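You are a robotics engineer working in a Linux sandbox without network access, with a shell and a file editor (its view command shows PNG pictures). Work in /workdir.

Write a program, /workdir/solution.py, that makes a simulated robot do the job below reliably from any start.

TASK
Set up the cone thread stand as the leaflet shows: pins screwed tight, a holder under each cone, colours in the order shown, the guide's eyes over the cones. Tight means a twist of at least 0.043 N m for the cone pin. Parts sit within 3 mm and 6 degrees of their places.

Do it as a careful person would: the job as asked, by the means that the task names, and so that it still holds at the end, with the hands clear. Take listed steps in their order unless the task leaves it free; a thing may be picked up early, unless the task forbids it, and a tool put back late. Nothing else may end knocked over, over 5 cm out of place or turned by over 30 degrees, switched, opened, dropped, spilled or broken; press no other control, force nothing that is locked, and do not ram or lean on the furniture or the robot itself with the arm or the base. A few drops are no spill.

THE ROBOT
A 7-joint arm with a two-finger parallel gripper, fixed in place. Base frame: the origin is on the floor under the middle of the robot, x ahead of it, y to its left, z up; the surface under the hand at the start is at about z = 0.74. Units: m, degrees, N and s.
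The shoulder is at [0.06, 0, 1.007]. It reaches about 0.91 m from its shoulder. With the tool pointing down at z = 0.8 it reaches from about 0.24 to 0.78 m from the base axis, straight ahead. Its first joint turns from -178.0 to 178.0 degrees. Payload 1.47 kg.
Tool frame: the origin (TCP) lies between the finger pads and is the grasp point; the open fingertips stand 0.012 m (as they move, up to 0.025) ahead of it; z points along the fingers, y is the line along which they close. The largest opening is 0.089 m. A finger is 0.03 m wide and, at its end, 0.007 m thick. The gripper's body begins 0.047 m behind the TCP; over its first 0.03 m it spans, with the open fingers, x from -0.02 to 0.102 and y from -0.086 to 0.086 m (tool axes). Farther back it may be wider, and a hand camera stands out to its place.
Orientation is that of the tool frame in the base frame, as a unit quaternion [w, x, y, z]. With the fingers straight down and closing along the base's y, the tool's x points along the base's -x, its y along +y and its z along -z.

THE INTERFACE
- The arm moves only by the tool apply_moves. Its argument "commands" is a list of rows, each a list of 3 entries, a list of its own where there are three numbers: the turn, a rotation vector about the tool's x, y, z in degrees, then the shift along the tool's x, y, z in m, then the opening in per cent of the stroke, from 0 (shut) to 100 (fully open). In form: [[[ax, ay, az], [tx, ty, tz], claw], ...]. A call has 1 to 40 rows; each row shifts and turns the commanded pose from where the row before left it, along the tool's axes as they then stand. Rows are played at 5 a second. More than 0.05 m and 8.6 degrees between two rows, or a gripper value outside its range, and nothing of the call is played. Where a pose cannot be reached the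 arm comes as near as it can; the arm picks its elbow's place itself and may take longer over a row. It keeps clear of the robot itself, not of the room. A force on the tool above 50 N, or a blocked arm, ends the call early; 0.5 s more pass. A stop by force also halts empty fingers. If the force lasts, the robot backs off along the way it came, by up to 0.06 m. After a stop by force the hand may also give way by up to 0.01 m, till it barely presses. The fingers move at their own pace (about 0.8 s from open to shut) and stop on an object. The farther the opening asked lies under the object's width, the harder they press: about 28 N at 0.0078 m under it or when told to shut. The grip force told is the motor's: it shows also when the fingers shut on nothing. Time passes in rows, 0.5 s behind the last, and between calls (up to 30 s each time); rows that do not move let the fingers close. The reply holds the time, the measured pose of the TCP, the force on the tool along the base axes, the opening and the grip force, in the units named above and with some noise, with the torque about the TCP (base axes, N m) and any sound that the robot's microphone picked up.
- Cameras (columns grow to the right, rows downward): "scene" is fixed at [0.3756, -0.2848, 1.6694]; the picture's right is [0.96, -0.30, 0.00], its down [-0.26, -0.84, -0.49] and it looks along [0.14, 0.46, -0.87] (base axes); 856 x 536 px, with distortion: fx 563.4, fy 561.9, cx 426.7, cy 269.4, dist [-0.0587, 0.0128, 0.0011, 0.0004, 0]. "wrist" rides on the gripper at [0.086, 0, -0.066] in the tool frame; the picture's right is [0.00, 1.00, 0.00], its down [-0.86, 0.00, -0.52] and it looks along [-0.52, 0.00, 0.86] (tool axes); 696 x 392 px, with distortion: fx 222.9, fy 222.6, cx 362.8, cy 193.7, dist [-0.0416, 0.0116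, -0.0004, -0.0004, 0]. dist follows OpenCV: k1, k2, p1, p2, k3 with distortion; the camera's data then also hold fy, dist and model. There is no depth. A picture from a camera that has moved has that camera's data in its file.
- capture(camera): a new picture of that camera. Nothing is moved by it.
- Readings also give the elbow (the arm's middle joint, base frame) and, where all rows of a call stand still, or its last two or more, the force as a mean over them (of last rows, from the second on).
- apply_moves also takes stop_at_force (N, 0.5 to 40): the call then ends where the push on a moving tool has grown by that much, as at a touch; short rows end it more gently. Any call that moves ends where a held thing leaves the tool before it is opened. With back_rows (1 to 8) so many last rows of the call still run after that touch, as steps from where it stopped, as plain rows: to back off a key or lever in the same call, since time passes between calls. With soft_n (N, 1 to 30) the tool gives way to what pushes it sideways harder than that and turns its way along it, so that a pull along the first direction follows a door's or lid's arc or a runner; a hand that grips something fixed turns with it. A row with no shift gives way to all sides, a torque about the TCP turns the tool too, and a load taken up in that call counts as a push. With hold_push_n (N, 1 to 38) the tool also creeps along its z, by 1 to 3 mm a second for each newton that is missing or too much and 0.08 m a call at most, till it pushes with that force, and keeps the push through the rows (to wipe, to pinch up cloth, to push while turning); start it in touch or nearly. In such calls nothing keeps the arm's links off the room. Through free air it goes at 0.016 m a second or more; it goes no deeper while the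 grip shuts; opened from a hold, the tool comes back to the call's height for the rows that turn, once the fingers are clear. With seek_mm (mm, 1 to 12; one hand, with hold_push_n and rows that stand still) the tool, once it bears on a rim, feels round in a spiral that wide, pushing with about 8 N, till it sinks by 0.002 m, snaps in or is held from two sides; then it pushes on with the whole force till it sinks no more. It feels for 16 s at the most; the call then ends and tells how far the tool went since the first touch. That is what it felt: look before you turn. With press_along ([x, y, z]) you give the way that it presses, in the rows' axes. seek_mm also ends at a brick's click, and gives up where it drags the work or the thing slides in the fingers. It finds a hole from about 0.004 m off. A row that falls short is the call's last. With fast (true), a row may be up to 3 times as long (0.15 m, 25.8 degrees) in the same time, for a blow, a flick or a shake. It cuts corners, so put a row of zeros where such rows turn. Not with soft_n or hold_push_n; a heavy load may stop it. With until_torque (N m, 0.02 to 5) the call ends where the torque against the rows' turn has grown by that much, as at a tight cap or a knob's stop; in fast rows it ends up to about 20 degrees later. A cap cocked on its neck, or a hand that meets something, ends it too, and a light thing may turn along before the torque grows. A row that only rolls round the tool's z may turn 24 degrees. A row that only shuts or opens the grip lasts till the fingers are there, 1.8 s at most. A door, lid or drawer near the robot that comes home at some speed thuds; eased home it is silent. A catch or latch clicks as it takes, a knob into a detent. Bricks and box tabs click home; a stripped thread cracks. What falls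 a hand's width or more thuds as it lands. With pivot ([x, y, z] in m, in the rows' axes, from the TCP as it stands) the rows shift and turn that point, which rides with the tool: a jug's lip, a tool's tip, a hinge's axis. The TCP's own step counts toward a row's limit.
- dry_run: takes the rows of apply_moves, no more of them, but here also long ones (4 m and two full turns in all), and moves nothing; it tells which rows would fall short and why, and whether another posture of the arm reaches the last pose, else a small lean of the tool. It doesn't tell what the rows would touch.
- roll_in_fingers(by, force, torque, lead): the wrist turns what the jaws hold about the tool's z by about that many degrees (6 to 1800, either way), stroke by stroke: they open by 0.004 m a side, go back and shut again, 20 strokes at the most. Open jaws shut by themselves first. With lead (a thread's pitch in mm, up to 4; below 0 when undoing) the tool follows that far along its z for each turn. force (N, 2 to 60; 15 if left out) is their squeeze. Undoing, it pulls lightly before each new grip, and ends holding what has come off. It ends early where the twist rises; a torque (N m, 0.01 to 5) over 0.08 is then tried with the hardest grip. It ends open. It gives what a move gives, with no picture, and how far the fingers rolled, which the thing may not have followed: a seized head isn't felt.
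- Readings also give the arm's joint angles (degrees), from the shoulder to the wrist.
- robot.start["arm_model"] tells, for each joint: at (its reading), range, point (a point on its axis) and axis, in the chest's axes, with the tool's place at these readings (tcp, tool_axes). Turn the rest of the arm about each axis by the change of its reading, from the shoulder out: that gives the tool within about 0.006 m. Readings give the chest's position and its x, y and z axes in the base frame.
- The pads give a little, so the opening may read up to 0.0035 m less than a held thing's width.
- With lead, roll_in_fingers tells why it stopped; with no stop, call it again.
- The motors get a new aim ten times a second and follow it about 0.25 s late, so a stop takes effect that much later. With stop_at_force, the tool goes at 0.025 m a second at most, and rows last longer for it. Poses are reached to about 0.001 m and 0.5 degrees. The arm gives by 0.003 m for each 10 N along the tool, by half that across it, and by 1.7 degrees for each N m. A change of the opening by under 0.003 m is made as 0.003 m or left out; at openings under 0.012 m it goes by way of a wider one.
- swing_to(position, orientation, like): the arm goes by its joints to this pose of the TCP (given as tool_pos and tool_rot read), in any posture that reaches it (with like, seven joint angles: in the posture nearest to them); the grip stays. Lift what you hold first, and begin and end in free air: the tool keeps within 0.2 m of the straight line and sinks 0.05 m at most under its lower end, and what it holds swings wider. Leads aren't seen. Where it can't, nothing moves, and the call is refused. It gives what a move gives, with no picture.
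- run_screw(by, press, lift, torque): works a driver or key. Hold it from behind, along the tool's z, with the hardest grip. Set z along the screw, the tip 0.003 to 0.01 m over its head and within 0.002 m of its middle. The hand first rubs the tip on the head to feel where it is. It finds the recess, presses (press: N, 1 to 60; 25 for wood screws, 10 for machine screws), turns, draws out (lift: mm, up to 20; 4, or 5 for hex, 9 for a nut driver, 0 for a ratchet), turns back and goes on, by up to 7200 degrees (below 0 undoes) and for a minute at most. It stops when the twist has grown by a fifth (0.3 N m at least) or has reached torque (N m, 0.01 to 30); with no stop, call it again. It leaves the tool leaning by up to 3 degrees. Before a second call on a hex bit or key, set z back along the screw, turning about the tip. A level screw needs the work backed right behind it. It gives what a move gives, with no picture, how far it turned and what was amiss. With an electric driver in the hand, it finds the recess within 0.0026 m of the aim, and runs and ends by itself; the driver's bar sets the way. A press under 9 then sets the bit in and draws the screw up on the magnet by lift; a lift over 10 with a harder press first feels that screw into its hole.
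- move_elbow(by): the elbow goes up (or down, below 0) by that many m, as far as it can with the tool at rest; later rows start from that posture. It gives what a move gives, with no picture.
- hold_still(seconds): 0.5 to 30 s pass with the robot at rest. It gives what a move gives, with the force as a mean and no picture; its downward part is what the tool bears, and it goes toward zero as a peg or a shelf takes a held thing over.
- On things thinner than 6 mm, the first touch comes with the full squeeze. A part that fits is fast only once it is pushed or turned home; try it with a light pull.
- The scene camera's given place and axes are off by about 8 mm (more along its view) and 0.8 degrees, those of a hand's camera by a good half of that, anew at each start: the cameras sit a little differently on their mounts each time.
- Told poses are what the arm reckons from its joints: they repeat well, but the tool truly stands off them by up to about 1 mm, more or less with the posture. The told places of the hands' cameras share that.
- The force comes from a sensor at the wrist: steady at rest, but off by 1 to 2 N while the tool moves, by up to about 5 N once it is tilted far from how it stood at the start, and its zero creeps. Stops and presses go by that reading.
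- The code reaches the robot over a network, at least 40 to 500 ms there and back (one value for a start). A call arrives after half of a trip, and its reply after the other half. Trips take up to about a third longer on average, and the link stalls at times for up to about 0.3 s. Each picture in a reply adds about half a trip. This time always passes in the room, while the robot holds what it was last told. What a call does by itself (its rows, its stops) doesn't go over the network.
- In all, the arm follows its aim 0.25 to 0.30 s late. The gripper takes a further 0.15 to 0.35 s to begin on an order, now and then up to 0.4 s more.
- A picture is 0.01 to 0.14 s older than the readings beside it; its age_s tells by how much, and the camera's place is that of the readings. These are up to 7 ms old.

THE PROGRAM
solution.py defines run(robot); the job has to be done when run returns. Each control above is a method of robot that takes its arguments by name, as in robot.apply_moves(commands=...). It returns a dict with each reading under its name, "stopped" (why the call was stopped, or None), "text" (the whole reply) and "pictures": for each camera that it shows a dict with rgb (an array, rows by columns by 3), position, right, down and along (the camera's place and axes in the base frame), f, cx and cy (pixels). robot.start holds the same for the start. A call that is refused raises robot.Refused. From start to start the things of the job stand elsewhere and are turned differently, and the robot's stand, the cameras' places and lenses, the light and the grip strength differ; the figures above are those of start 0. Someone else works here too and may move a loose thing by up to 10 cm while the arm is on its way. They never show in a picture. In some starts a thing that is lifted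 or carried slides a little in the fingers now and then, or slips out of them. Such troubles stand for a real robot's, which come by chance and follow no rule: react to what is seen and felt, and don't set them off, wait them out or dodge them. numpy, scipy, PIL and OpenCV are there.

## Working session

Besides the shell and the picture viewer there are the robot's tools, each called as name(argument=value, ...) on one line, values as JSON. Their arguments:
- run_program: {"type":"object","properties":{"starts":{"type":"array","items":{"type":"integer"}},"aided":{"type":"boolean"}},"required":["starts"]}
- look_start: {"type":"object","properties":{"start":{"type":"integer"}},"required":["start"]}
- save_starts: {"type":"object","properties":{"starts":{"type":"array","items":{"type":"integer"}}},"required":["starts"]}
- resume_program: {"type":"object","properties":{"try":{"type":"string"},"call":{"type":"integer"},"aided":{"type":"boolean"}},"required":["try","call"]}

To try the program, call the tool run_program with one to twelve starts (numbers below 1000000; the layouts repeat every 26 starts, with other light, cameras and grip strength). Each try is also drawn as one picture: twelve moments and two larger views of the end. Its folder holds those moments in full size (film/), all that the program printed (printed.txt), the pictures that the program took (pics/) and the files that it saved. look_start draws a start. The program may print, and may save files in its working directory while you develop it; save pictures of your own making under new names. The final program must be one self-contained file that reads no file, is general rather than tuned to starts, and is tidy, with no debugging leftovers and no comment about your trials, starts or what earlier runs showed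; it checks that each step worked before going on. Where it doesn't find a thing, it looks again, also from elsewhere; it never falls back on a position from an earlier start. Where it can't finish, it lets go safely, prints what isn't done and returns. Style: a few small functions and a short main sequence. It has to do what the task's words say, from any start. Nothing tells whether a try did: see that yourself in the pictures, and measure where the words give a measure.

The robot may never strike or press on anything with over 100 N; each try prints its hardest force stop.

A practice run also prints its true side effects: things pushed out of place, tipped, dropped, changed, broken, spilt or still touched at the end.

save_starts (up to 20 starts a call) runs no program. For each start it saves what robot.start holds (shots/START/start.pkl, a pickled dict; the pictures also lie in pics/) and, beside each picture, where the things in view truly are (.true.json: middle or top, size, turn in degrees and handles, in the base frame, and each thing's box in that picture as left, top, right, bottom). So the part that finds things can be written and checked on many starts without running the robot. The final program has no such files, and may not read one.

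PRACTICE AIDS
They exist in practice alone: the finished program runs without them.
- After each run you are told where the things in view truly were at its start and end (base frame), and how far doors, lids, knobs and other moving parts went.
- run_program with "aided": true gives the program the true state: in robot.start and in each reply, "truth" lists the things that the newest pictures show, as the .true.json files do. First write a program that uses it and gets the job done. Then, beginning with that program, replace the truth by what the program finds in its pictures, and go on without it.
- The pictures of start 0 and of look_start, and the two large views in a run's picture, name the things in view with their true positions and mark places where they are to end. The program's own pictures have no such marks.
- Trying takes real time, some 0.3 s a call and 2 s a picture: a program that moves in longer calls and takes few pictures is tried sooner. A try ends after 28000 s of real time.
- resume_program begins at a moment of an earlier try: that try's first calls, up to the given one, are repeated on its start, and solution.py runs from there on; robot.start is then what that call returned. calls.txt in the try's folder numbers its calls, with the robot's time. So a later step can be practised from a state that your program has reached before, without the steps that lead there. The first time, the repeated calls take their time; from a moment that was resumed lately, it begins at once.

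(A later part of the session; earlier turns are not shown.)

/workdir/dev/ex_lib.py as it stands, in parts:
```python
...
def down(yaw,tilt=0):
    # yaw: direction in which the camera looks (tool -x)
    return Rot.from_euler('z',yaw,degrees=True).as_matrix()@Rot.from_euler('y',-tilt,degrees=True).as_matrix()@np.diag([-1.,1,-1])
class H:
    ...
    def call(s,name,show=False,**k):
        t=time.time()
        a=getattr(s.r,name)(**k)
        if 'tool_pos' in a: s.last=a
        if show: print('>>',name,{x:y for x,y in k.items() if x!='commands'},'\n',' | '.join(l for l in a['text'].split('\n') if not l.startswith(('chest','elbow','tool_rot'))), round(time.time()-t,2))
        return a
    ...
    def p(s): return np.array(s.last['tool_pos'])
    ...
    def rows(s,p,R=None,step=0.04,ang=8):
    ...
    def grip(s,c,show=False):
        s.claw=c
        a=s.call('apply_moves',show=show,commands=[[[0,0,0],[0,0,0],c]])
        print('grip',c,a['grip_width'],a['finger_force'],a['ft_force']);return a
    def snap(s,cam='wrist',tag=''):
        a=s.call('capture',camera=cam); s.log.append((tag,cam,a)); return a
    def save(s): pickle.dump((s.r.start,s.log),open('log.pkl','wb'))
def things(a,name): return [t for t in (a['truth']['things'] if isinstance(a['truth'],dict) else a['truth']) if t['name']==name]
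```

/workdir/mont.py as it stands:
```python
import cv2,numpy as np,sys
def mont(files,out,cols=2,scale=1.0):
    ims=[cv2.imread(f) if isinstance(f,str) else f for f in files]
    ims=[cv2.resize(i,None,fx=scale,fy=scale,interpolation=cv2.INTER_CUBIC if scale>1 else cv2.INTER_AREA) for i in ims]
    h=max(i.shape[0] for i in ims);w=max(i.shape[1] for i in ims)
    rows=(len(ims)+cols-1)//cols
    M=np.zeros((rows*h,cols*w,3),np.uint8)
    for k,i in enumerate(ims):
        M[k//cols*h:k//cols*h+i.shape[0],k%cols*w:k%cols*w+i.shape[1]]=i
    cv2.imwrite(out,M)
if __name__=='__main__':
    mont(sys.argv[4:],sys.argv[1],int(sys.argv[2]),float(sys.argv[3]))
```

```bash
cd /workdir; cat > dev/ex3.py <<'E'
def run(robot):
    h=H(robot)
    def mz(tag,n=12):
        A=[h.call('hold_still',seconds=.5) for i in range(n)];m=np.array([a['moment'] for a in A])
        print(tag,'Mz %.4f sd %.4f'%(m[:,2].mean(),m[:,2].std()),m[:,:2].mean(0),np.mean([a['ft_force'] for a in A],0),A[-1]['joint angles'][6],[t['yaw'] for t in things(A[-1],'cone pin')][:1],A[-1]['finger_force'])
    def turn(d,n=1): h.call('apply_moves',commands=[[[0,0,d],[0,0,0],h.claw]]*n+[[[0,0,0],[0,0,0],h.claw]]*2)
    mz('open');turn(-20,4);mz('open')
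    h.grip(0);mz('shut')
    for i in range(6): turn(2);mz('2')
    turn(10);mz('10');turn(10,3);mz('30')
    h.grip(20);mz('open')
    a=h.call('roll_in_fingers',by=90,force=60,torque=0.2,show=True);print(things(a,'cone pin')[0])
    mz('open');h.grip(0)
    for i in range(8): turn(-2);mz('-2')
    h.grip(20)
E
cat dev/ex_lib.py dev/ex3.py > solution.py
```

```text
(no output)
```

resume_program(try="runs/006_start0", call=29, aided=true)

```text
start 0: the program ran to its end; ended at 498 s after 274 calls; force stops 0; side effects: none; picture: runs/008_start0/film.png
truly, at the start (base frame, m): cone stand base middle [0.616, 0.157, 0.764], turned -89.0 degrees; cone holder middle [0.438, 0.192, 0.757], turned -43.0 degrees; thread cone middle [0.462, 0.02, 0.79], turned -26.0 degrees; cone holder middle [0.697, -0.035, 0.757], turned 73.0 degrees; thread cone middle [0.598, -0.036, 0.79], turned -150.0 degrees; cone holder middle [0.762, 0.109, 0.757], turned -82.0 degrees; thread cone middle [0.492, -0.134, 0.79], turned -65.0 degrees; square mast middle [0.65, 0.375, 0.834], turned -90.0 degrees; thread guide middle [0.584, 0.547, 0.753], turned -81.0 degrees; cone pin middle [0.51, 0.375, 0.784], turned -90.0 degrees; cone pin middle [0.555, 0.375, 0.784], turned -90.0 degrees; cone pin middle [0.6, 0.375, 0.784], turned -90.0 degrees
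truly, at the end (base frame, m): cone stand base middle [0.616, 0.157, 0.764], turned -89.0 degrees; cone holder middle [0.438, 0.192, 0.757], turned -43.0 degrees; thread cone middle [0.462, 0.02, 0.79], turned -26.0 degrees; cone holder middle [0.697, -0.035, 0.757], turned 73.0 degrees; thread cone middle [0.598, -0.036, 0.79], turned -150.0 degrees; cone holder middle [0.762, 0.109, 0.757], turned -82.0 degrees; thread cone middle [0.492, -0.134, 0.79], turned -65.0 degrees; thread guide middle [0.584, 0.547, 0.753], turned -81.0 degrees; cone pin middle [0.595, 0.236, 0.79], turned -148.0 degrees; cone pin middle [0.555, 0.375, 0.784], turned -90.0 degrees; cone pin middle [0.6, 0.375, 0.784], turned -90.0 degrees; cone stand leaflet middle [0.925, 0.276, 0.873], turned -90.0 degrees
open Mz -0.0092 sd 0.0028 [-0.0017  0.0792] [ 0.525   0.0417 -0.2667] 103.6 [-153.0] 0.1
open Mz -0.0092 sd 0.0028 [0.0267 0.0592] [ 0.4083 -0.15   -0.3833] 30.0 [-153.0] 0.0
grip 0 0.0101 27.8 [0.9, 2.3, -0.4]
shut Mz -0.0017 sd 0.0090 [0.1008 0.0317] [ 1.0083  2.25   -0.275 ] 30.0 [-153.0] 27.8
2 Mz -0.0100 sd 0.0041 [0.0717 0.0567] [ 1.7333  2.5083 -0.0167] 31.8 [-155.0] 28.0
2 Mz -0.0058 sd 0.0111 [0.0825 0.0375] [1.65   2.4667 0.1583] 33.7 [-157.0] 27.4
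2 Mz -0.0108 sd 0.0086 [0.0133 0.0583] [ 1.7667  2.875  -0.05  ] 35.5 [-158.0] 27.5
2 Mz -0.0058 sd 0.0086 [-0.0042  0.03  ] [ 1.7083  2.875  -0.0333] 37.2 [-160.0] 28.0
2 Mz -0.0025 sd 0.0083 [-0.0133  0.07  ] [ 1.9917  2.9083 -0.0833] 39.2 [-161.0] 28.4
2 Mz 0.0025 sd 0.0083 [-0.0167  0.035 ] [ 1.6917  3.0083 -0.2417] 41.1 [-162.0] 28.0
10 Mz 0.0183 sd 0.0244 [0.0233 0.04  ] [-0.8583  3.2333  0.1167] 50.2 [-162.0] 27.9
30 Mz -0.0067 sd 0.0103 [0.01   0.1025] [ 1.0167  3.3333 -0.3583] 78.2 [-162.0] 28.2
grip 20 0.0176 0.0 [0.3, 0.2, -0.4]
open Mz -0.0100 sd 0.0000 [-0.0192  0.0333] [ 0.275   0.1833 -0.375 ] 78.1 [-162.0] 0.0
>> roll_in_fingers {'by': 90, 'force': 60, 'torque': 0.2} 
 t: 367.7 | tool_pos: [0.5958, 0.2367, 0.8274] | ft_force: [0.2, 0.3, -0.3] | mean force: [0.23, 0.34, -0.15] | moment: [-0.03, 0.02, -0.01] | grip_width: 0.0157 | finger_force: 0.0 | joint angles: [43.2, 32.8, -22.8, 98.6, 15.5, 51.3, 160.7] | fingers rolled: 90.0 | strokes: 2 7.3
{'name': 'cone pin', 'centre': [0.595, 0.236, 0.79], 'size': [0.01, 0.01, 0.081], 'yaw': -162.0, 'tilt': 0, 'foot_top_z': [0.749, 0.83]}
open Mz -0.0100 sd 0.0000 [-0.0292  0.0175] [ 0.1583  0.2667 -0.2583] 160.7 [-162.0] 0.1
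grip 0 0.0101 27.9 [0.2, 0.3, -0.3]
-2 Mz -0.0317 sd 0.0215 [0.0308 0.0933] [ 0.0667  0.2833 -0.2667] 158.8 [-160.0] 27.9
-2 Mz -0.0333 sd 0.0047 [0.0525 0.05  ] [ 0.2167 -0.05   -0.3083] 157.0 [-159.0] 28.0
-2 Mz -0.0433 sd 0.0047 [0.0408 0.0417] [ 0.3    -0.15   -0.2417] 155.1 [-157.0] 28.0
-2 Mz -0.0525 sd 0.0043 [0.0225 0.0067] [ 0.075  -0.     -0.4583] 153.3 [-155.0] 27.5
-2 Mz -0.0475 sd 0.0072 [0.     0.0442] [ 0.35    0.1833 -0.375 ] 151.3 [-153.0] 27.8
-2 Mz -0.0342 sd 0.0049 [0.0075 0.0858] [ 0.0083  0.3    -0.5083] 149.7 [-151.0] 27.9
-2 Mz -0.0400 sd 0.0000 [0.0775 0.0192] [ 0.375   0.3417 -0.3667] 148.2 [-150.0] 28.5
-2 Mz -0.0400 sd 0.0000 [-0.0108  0.0533] [ 0.325   0.3417 -0.1667] 146.1 [-148.0] 27.9
grip 20 0.0176 0.0 [0.3, 0.4, -0.3]
```

```bash
cd /workdir; cat > dev/ex3.py <<'E'
def run(robot):
    h=H(robot)
    Z=lambda c,n=1:[[[0,0,0],[0,0,0],c]]*n
    def rep(tag,a): print(tag,a['moment'],a['ft_force'],a['joint angles'][6],[t['yaw'] for t in things(a,'cone pin')][:1],a['finger_force'],(a['stopped'] or '')[:60],a['t'])
    def trial(d,n,tq,c=0):
        h.grip(c);a=h.call('apply_moves',commands=[[[0,0,d],[0,0,0],c]]*n,until_torque=tq);rep(f'turn {d}x{n} until {tq}',a)
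        h.grip(20);h.call('apply_moves',commands=[[[0,0,(103-h.last['joint angles'][6])/4],[0,0,0],20]]*4)
    for tq in(.03,.045,.06,.08,.1,.13,.16,.2): trial(3,12,tq)
    for tq in(.06,.1,.16): trial(12,4,tq)
    for k in range(4):
        for tq in(.03,.05): trial(-5,8,tq)
    for tq in(.02,.03,.03,.045,.06,.08,.1): trial(4,16,tq)
E
cat dev/ex_lib.py dev/ex3.py | grep -v "print('grip'" | sed "s/^        a=s.call('apply_moves',show=show,commands=\[\[\[0,0,0\],\[0,0,0\],c\]\])/        return s.call('apply_moves',commands=[[[0,0,0],[0,0,0],c]])/" > solution.py
```

```text
(no output)
```

resume_program(try="runs/006_start0", call=29, aided=true)

```text
start 0: the program ran to its end; ended at 361 s after 104 calls; force stops 0; side effects: none; picture: runs/009_start0/film.png
truly, at the start (base frame, m): cone stand base middle [0.616, 0.157, 0.764], turned -89.0 degrees; cone holder middle [0.438, 0.192, 0.757], turned -43.0 degrees; thread cone middle [0.462, 0.02, 0.79], turned -26.0 degrees; cone holder middle [0.697, -0.035, 0.757], turned 73.0 degrees; thread cone middle [0.598, -0.036, 0.79], turned -150.0 degrees; cone holder middle [0.762, 0.109, 0.757], turned -82.0 degrees; thread cone middle [0.492, -0.134, 0.79], turned -65.0 degrees; square mast middle [0.65, 0.375, 0.834], turned -90.0 degrees; thread guide middle [0.584, 0.547, 0.753], turned -81.0 degrees; cone pin middle [0.51, 0.375, 0.784], turned -90.0 degrees; cone pin middle [0.555, 0.375, 0.784], turned -90.0 degrees; cone pin middle [0.6, 0.375, 0.784], turned -90.0 degrees
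truly, at the end (base frame, m): cone stand base middle [0.616, 0.157, 0.764], turned -89.0 degrees; cone holder middle [0.438, 0.192, 0.757], turned -43.0 degrees; thread cone middle [0.462, 0.02, 0.79], turned -26.0 degrees; cone holder middle [0.697, -0.035, 0.757], turned 73.0 degrees; thread cone middle [0.598, -0.036, 0.79], turned -150.0 degrees; cone holder middle [0.762, 0.109, 0.757], turned -82.0 degrees; thread cone middle [0.492, -0.134, 0.79], turned -65.0 degrees; square mast middle [0.65, 0.375, 0.834], turned -90.0 degrees; thread guide middle [0.584, 0.547, 0.753], turned -81.0 degrees; cone pin middle [0.595, 0.236, 0.79], turned -160.0 degrees; cone pin middle [0.555, 0.375, 0.784], turned -90.0 degrees; cone pin middle [0.6, 0.375, 0.784], turned -90.0 degrees; cone stand leaflet middle [0.925, 0.276, 0.873], turned -90.0 degrees
 grew by the amount asked; the c 198.5
turn 3x12 until 0.08 [0.01, 0.07, -0.07] [0.5, 0.3, -0.1] 105.9 [-161.0] 27.4 stopped in row 3: the torque grew by the amount asked; the c 203.7
turn 3x12 until 0.1 [0.04, 0.11, -0.07] [0.7, 0.0, -0.2] 105.2 [-161.0] 27.8 stopped in row 3: the torque grew by the amount asked; the c 208.8
turn 3x12 until 0.13 [0.03, 0.04, 0.05] [-0.3, 0.1, -0.1] 127.2 [-162.0] 28.0 stopped in row 10: the torque grew by the amount asked; the  216.6
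turn 3x12 until 0.16 [-0.05, 0.04, 0.06] [-0.4, 0.0, 0.3] 137.9 [-162.0] 28.0  225.1
turn 3x12 until 0.2 [0.05, 0.04, 0.04] [-0.4, -0.7, 0.2] 138.9 [-162.0] 28.2  233.2
turn 12x4 until 0.06 [0.05, 0.06, -0.06] [0.7, 1.0, -0.2] 106.9 [-151.0] 28.0 stopped in row 2: the torque grew by the amount asked; the c 238.0
turn 12x4 until 0.1 [0.02, 0.05, -0.09] [0.6, 0.1, 0.1] 122.2 [-157.0] 27.6 stopped in row 3: the torque grew by the amount asked; the c 243.2
turn 12x4 until 0.16 [0.05, 0.09, 0.09] [-2.2, 0.2, 0.7] 148.5 [-162.0] 27.9  249.5
turn -5x8 until 0.03 [0.0, 0.06, 0.05] [1.0, 0.0, 0.2] 105.5 [-161.0] 27.5 stopped in row 2: the torque grew by the amount asked; the c 254.4
turn -5x8 until 0.05 [0.0, 0.12, -0.02] [4.5, 1.1, -0.3] 66.5 [-121.0] 27.7  260.9
turn -5x8 until 0.03 [0.0, -0.18, -0.03] [3.7, 1.5, 0.2] 62.9 [-80.0] 27.8  267.7
turn -5x8 until 0.05 [0.06, 0.08, -0.02] [4.0, 1.6, 0.1] 63.4 [-40.0] 27.7  274.8
turn -5x8 until 0.03 [0.01, -0.1, -0.02] [4.0, 1.9, 0.0] 62.9 [0.0] 27.5  283.3
turn -5x8 until 0.05 [-0.04, 0.01, -0.01] [4.0, 1.9, -0.4] 63.3 [40.0] 28.0  290.1
turn -5x8 until 0.03 [-0.01, 0.04, -0.02] [2.1, 2.7, -0.2] 62.7 [80.0] 28.4  297.0
turn -5x8 until 0.05 [-0.04, -0.12, -0.02] [3.7, 2.2, -0.2] 62.8 [121.0] 27.8  303.4
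turn 4x16 until 0.02 [0.06, 0.01, 0.0] [-5.3, -0.3, 1.3] 158.8 [57.0] 27.4  314.5
turn 4x16 until 0.03 [0.11, 0.24, 0.0] [-3.4, 1.2, 0.6] 166.5 [-7.0] 28.2  325.9
turn 4x16 until 0.03 [0.03, 0.25, 0.0] [-4.0, 0.3, 1.0] 167.3 [-71.0] 28.4  333.8
turn 4x16 until 0.045 [0.14, 0.21, 0.0] [-3.1, 0.9, 0.6] 166.8 [-135.0] 28.1  342.2
turn 4x16 until 0.06 [0.02, 0.04, -0.08] [-0.3, 0.2, -0.2] 123.6 [-152.0] 28.2 stopped in row 5: the torque grew by the amount asked; the c 347.9
turn 4x16 until 0.08 [-0.02, 0.03, -0.07] [0.7, 0.0, -0.7] 109.3 [-157.0] 27.5 stopped in row 3: the torque grew by the amount asked; the c 352.9
turn 4x16 until 0.1 [-0.01, 0.02, -0.08] [0.3, 0.2, -0.6] 109.4 [-160.0] 27.7 stopped in row 3: the torque grew by the amount asked; the c 358.1
```

```bash
cd /workdir; cat > dev/ex4.py <<'E'
def run(robot):
    h=H(robot);h.claw=20
    Z=lambda n=1:[[[0,0,0],[0,0,0],h.claw]]*n
    def go(p,R=None,v=False,**k):
        R=h.R if R is None else R
        a=h.call('apply_moves',commands=h.rows(p,R,k.pop('step',.04))+Z(2),**k)
        if v or a['stopped']:print('go',np.array(p),'err',((h.p-p)*1000).round(1),(a['stopped'] or '')[:60],a['ft_force'],a['grip_width'],[(k,a[k]) for k in a if 'sound' in k or 'hear' in k])
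        return a
    def seek(n,mm,**k):
        a=h.call('apply_moves',commands=Z(5),hold_push_n=n,seek_mm=mm,**k);print('seek',h.p,a['text'].split('chest axes')[1].split('\n')[1:],a.get('mean force'))
    def tr(n):print(n,[(t['centre'],t['yaw'],t['tilt'],t['foot_top_z']) for t in things(h.snap(tag=n),n) if np.hypot(t['centre'][0]-h.p[0],t['centre'][1]-h.p[1])<.06])
    go([*h.p[:2],.92]);R=down(200);h.claw=70
    pin=[.5954,.2362]
    go([.438,.191,.92],R);go([.438,.191,.772],R,True);h.grip(0);go([.438,.191,.9],R,True);tr('cone holder')
    go([*pin,.9],R);go([*pin,.87],R,True);tr('cone holder')
    go([*pin,.785],R,True,step=.005,stop_at_force=4);tr('cone holder');seek(8,3);tr('cone holder')
    h.grip(55);go([*pin,.9],R);tr('cone holder');h.claw=80
    go([.462,.0195,.92],R);go([.462,.0195,.833],R,True);h.grip(0);go([.462,.0195,.95],R,True);tr('thread cone')
    go([*pin,.95],R);go([*pin,.89],R,True);go([*pin,.84],R,True,step=.005,stop_at_force=4);tr('thread cone')
    a=h.call('apply_moves',commands=Z(10),hold_push_n=10);print(h.p,a['ft_force'])
    h.grip(70);go([*pin,.97],R);tr('thread cone');h.claw=40
    R=down(90+180,0);R=down(90,0)
    R=Rot.from_euler('y',-15,degrees=True).as_matrix()@down(180)
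    go([.6,.35,1.0],R);go([.6497,.3745,.97],R);tr('square mast');go([.6497,.3745,.912],R,True);h.grip(0);tr('square mast');go([.6497,.3745,.98],R,True,step=.02);tr('square mast')
    R=Rot.from_euler('z',1,degrees=True).as_matrix()@R;sock=[.6564,.1569]
    go([*sock,.98],R);go([*sock,.962],R,True);tr('square mast');go([*sock,.91],R,True,step=.004,stop_at_force=4);tr('square mast');seek(15,4,press_along=list(R.T@[0,0,-1]));tr('square mast')
    a=h.call('apply_moves',commands=Z(15),hold_push_n=30,press_along=list(R.T@[0,0,-1]));print(h.p,a['ft_force'],a['text'].split('chest axes')[1].split('\n')[1:]);tr('square mast')
    h.grip(50);tr('square mast');go([*sock,1.0],R);h.claw=60
    R=Rot.from_euler('z',9,degrees=True).as_matrix()@Rot.from_euler('y',-30,degrees=True).as_matrix()@down(180)
    hub=np.array([.5838,.5465])+.0275*np.array([.988,.156])
    go([.58,.45,1.0],R);go([*hub,.85],R);tr('thread guide');z=R[:,2];go(np.r_[hub,.758]-.012*z+[0,0,.003],R,True);h.grip(0);tr('thread guide');off=h.p-np.r_[hub,.74]
    go(h.p+[0,0,.08],R,True);tr('thread guide');go([.57,.45,1.0],R)
    Q=Rot.from_euler('z',-8,degrees=True).as_matrix();R=Q@R;off=Q@off
    go(np.r_[sock,.97]+off,R);go(np.r_[sock,.945]+off,R,True);tr('thread guide');go(np.r_[sock,.89]+off,R,True,step=.004,stop_at_force=4);tr('thread guide')
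    seek(15,4,press_along=list(R.T@[0,0,-1]));tr('thread guide')
    a=h.call('apply_moves',commands=Z(15),hold_push_n=30,press_along=list(R.T@[0,0,-1]));print(h.p,a['ft_force'],a['text'].split('chest axes')[1].split('\n')[1:]);tr('thread guide')
    h.grip(60);go(h.p+[-.03,0,.06],R);tr('thread guide');tr('square mast');h.save()
E
cat dev/ex_lib.py dev/ex4.py > solution.py
```

```text
(no output)
```

resume_program(try="runs/006_start0", call=29, aided=true)

```text
start 0: the program ran to its end; ended at 319 s after 71 calls; force stops 0; side effects: none; picture: runs/010_start0/film.png
truly, at the start (base frame, m): cone stand base middle [0.616, 0.157, 0.764], turned -89.0 degrees; cone holder middle [0.438, 0.192, 0.757], turned -43.0 degrees; thread cone middle [0.462, 0.02, 0.79], turned -26.0 degrees; cone holder middle [0.697, -0.035, 0.757], turned 73.0 degrees; thread cone middle [0.598, -0.036, 0.79], turned -150.0 degrees; cone holder middle [0.762, 0.109, 0.757], turned -82.0 degrees; thread cone middle [0.492, -0.134, 0.79], turned -65.0 degrees; square mast middle [0.65, 0.375, 0.834], turned -90.0 degrees; thread guide middle [0.584, 0.547, 0.753], turned -81.0 degrees; cone pin middle [0.51, 0.375, 0.784], turned -90.0 degrees; cone pin middle [0.555, 0.375, 0.784], turned -90.0 degrees; cone pin middle [0.6, 0.375, 0.784], turned -90.0 degrees
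truly, at the end (base frame, m): cone stand base middle [0.616, 0.157, 0.764], turned -89.0 degrees; cone holder middle [0.595, 0.236, 0.775], turned -44.0 degrees; thread cone middle [0.596, 0.237, 0.812], turned -26.0 degrees; cone holder middle [0.697, -0.035, 0.757], turned 73.0 degrees; thread cone middle [0.598, -0.036, 0.79], turned -150.0 degrees; cone holder middle [0.762, 0.109, 0.757], turned -82.0 degrees; thread cone middle [0.492, -0.134, 0.79], turned -65.0 degrees; square mast middle [0.657, 0.158, 0.848], turned -89.0 degrees; thread guide middle [0.63, 0.157, 0.931], turned -88.0 degrees; cone pin middle [0.555, 0.375, 0.784], turned -90.0 degrees; cone pin middle [0.6, 0.375, 0.784], turned -90.0 degrees; cone stand leaflet middle [0.925, 0.276, 0.873], turned -90.0 degrees; plain roller middle [0.56, -0.21, 0.758], turned -90.0 degrees
truly, parts that move: pink mailer right inner wall turns from 90 (shut) to 0 (open) degrees: 0 at the start, 0 to 0 on the way, 0 at the end; pink mailer right wall top turns from 90 (shut) to 0 (open) degrees: 0 at the start, 0 to 0 on the way, 0 at the end; pink mailer right back ear turns from 90 (shut) to 0 (open) degrees: 0 at the start, 0 to 0 on the way, 0 at the end; pink mailer right outer wall turns from 90 (shut) to 0 (open) degrees: -0 at the start, -0 to -0 on the way, -0 at the end
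362 0.89  ] err [ 0.4 -0.6  0.4]  [0.4, -0.3, -1.0] 0.0432 []
go [0.5954 0.2362 0.84  ] err [ 0.2  0.6 15.5] stopped in row 10: the force on the tool changed by as much  [0.3, -0.4, 0.0] 0.0432 []
thread cone [([0.595, 0.237, 0.812], -26.0, 0, [0.762, 0.862])]
[0.5966 0.2376 0.8552] [-1.5, -0.6, 8.5]
grip 70 0.0625 0.0 [0.5, -0.2, 0.2]
thread cone [([0.596, 0.237, 0.812], -26.0, 0, [0.762, 0.862])]
square mast [([0.65, 0.375, 0.834], -90.0, 0, [0.744, 0.924])]
go [0.6497 0.3745 0.912 ] err [-0.4 -0.1 -0.1]  [-0.2, 0.1, 0.3] 0.0356 []
grip 0 0.0121 27.9 [-0.3, 0.2, 0.6]
square mast [([0.65, 0.375, 0.834], -90.0, 0, [0.744, 0.924])]
go [0.6497 0.3745 0.98  ] err [ 0.3 -0.4  0.4]  [-0.1, 0.2, -0.4] 0.0121 []
square mast [([0.65, 0.374, 0.902], -90.0, 0, [0.812, 0.992])]
go [0.6564 0.1569 0.962 ] err [-0.4  0.   0. ]  [-0.1, 0.3, -0.2] 0.0121 []
square mast [([0.657, 0.157, 0.884], -89.0, 0, [0.794, 0.974])]
go [0.6564 0.1569 0.91  ] err [ 0.6  0.6 15.9] stopped in row 12: the force on the tool changed by as much  [-0.1, 0.4, 0.6] 0.0121 []
square mast [([0.657, 0.157, 0.848], -89.0, 0, [0.758, 0.938])]
seek [0.6557 0.1577 0.925 ] [] [-1.45, 1.2, 7.49]
square mast [([0.657, 0.158, 0.848], -89.0, 0, [0.758, 0.938])]
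[0.6592 0.1581 0.8919] [-0.3, -0.5, 19.9] []
square mast [([0.658, 0.158, 0.848], -89.0, 1, [0.758, 0.938])]
grip 50 0.0439 0.0 [-0.3, 0.3, 0.6]
square mast [([0.657, 0.158, 0.848], -89.0, 0, [0.758, 0.938])]
thread guide [([0.584, 0.547, 0.753], -81.0, 0, [0.74, 0.766])]
go [0.605  0.5499 0.7714] err [-0.   0.  -0.1]  [-0.3, 0.2, 0.8] 0.0533 []
grip 0 0.0259 27.9 [-0.5, 0.4, 1.1]
thread guide [([0.584, 0.546, 0.753], -81.0, 0, [0.74, 0.766])]
go [0.6051 0.5499 0.8516] err [ 0.3 -0.3 -0.1]  [-0.7, 0.1, 0.1] 0.0259 []
thread guide [([0.584, 0.546, 0.833], -81.0, 0, [0.819, 0.846])]
go [0.6505 0.1568 0.9766] err [-0.3  0.1 -0.2]  [-0.6, 0.8, 0.2] 0.0259 []
thread guide [([0.629, 0.157, 0.958], -89.0, 0, [0.944, 0.971])]
go [0.6505 0.1568 0.9216] err [ 0.6  0.7 28.1] stopped in row 10: the force on the tool changed by as much  [-0.4, 0.5, 1.2] 0.0259 []
thread guide [([0.629, 0.157, 0.931], -89.0, 0, [0.918, 0.944])]
seek [0.6531 0.1575 0.9496] [] [-0.68, 0.69, 8.13]
thread guide [([0.631, 0.157, 0.931], -90.0, 0, [0.917, 0.945])]
[0.6558 0.1587 0.9491] [-4.8, -0.5, 30.0] []
thread guide [([0.635, 0.159, 0.931], -89.0, 0, [0.917, 0.945])]
grip 60 0.0527 0.0 [-1.0, 0.5, 0.2]
thread guide [([0.63, 0.157, 0.931], -88.0, 0, [0.918, 0.944])]
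square mast []
```

```bash
cd /workdir; d=$(ls -d runs/* | tail -1); cut -c1-330 $d/printed.txt | head -36; python3 - <<'E'
import cv2,glob
from mont import mont
f=sorted(glob.glob(sorted(glob.glob('runs/*'))[-1]+'/pics/*wrist.png'));print(len(f))
f=f[-22:]
mont([cv2.imread(f[i])[60:392,190:550] for i in(0,1,4,5,6,10,11,13,16,17,18,21)],'tmp/a.png',4,1.25)
E
```

```text
go [0.438 0.191 0.772] err [ 0.3 -0.8  0.5]  [0.4, -0.4, 0.1] 0.0625 []
grip 0 0.0392 28.4 [-0.2, -0.5, -0.2]
go [0.438 0.191 0.9  ] err [ 0.6  0.4 -0.2]  [0.5, 0.1, -0.2] 0.0392 []
cone holder [([0.439, 0.191, 0.885], -43.0, 0, [0.867, 0.902])]
go [0.5954 0.2362 0.87  ] err [-0.5  0.  -0.2]  [0.3, 0.0, -0.5] 0.0392 []
cone holder [([0.596, 0.236, 0.854], -43.0, 0, [0.837, 0.872])]
go [0.5954 0.2362 0.785 ] err [-0.3 -0.3  5.4] stopped in row 18: the force on the tool changed by as much  [-0.2, 0.0, 0.6] 0.0392 []
cone holder [([0.596, 0.236, 0.775], -44.0, 0, [0.758, 0.792])]
seek [0.5939 0.2358 0.7903] ['stopped in row 5: it sank and bears again, or is held from two sides; the commanded pose is now the measured one'] [-1.2, -0.73, 7.46]
cone holder [([0.595, 0.236, 0.775], -44.0, 0, [0.758, 0.792])]
grip 55 0.0491 0.0 [0.1, -0.1, 0.2]
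cone holder [([0.595, 0.236, 0.775], -44.0, 0, [0.758, 0.792])]
go [0.462  0.0195 0.833 ] err [ 0.8 -0.6  0. ]  [0.5, -0.4, 0.1] 0.0713 []
grip 0 0.0432 27.6 [0.4, -0.2, 0.1]
go [0.462  0.0195 0.95  ] err [-0.2 -0.6  0. ]  [0.8, 0.0, -0.6] 0.0432 []
thread cone [([0.461, 0.019, 0.907], -26.0, 0, [0.857, 0.957])]
go [0.5954 0.2362 0.89  ] err [ 0.4 -0.6  0.4]  [0.4, -0.3, -1.0] 0.0432 []
go [0.5954 0.2362 0.84  ] err [ 0.2  0.6 15.5] stopped in row 10: the force on the tool changed by as much  [0.3, -0.4, 0.0] 0.0432 []
thread cone [([0.595, 0.237, 0.812], -26.0, 0, [0.762, 0.862])]
[0.5966 0.2376 0.8552] [-1.5, -0.6, 8.5]
grip 70 0.0625 0.0 [0.5, -0.2, 0.2]
thread cone [([0.596, 0.237, 0.812], -26.0, 0, [0.762, 0.862])]
square mast [([0.65, 0.375, 0.834], -90.0, 0, [0.744, 0.924])]
go [0.6497 0.3745 0.912 ] err [-0.4 -0.1 -0.1]  [-0.2, 0.1, 0.3] 0.0356 []
grip 0 0.0121 27.9 [-0.3, 0.2, 0.6]
square mast [([0.65, 0.375, 0.834], -90.0, 0, [0.744, 0.924])]
go [0.6497 0.3745 0.98  ] err [ 0.3 -0.4  0.4]  [-0.1, 0.2, -0.4] 0.0121 []
square mast [([0.65, 0.374, 0.902], -90.0, 0, [0.812, 0.992])]
go [0.6564 0.1569 0.962 ] err [-0.4  0.   0. ]  [-0.1, 0.3, -0.2] 0.0121 []
square mast [([0.657, 0.157, 0.884], -89.0, 0, [0.794, 0.974])]
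go [0.6564 0.1569 0.91  ] err [ 0.6  0.6 15.9] stopped in row 12: the force on the tool changed by as much  [-0.1, 0.4, 0.6] 0.0121 []
square mast [([0.657, 0.157, 0.848], -89.0, 0, [0.758, 0.938])]
seek [0.6557 0.1577 0.925 ] [] [-1.45, 1.2, 7.49]
square mast [([0.657, 0.158, 0.848], -89.0, 0, [0.758, 0.938])]
[0.6592 0.1581 0.8919] [-0.3, -0.5, 19.9] []
square mast [([0.658, 0.158, 0.848], -89.0, 1, [0.758, 0.938])]
25
```

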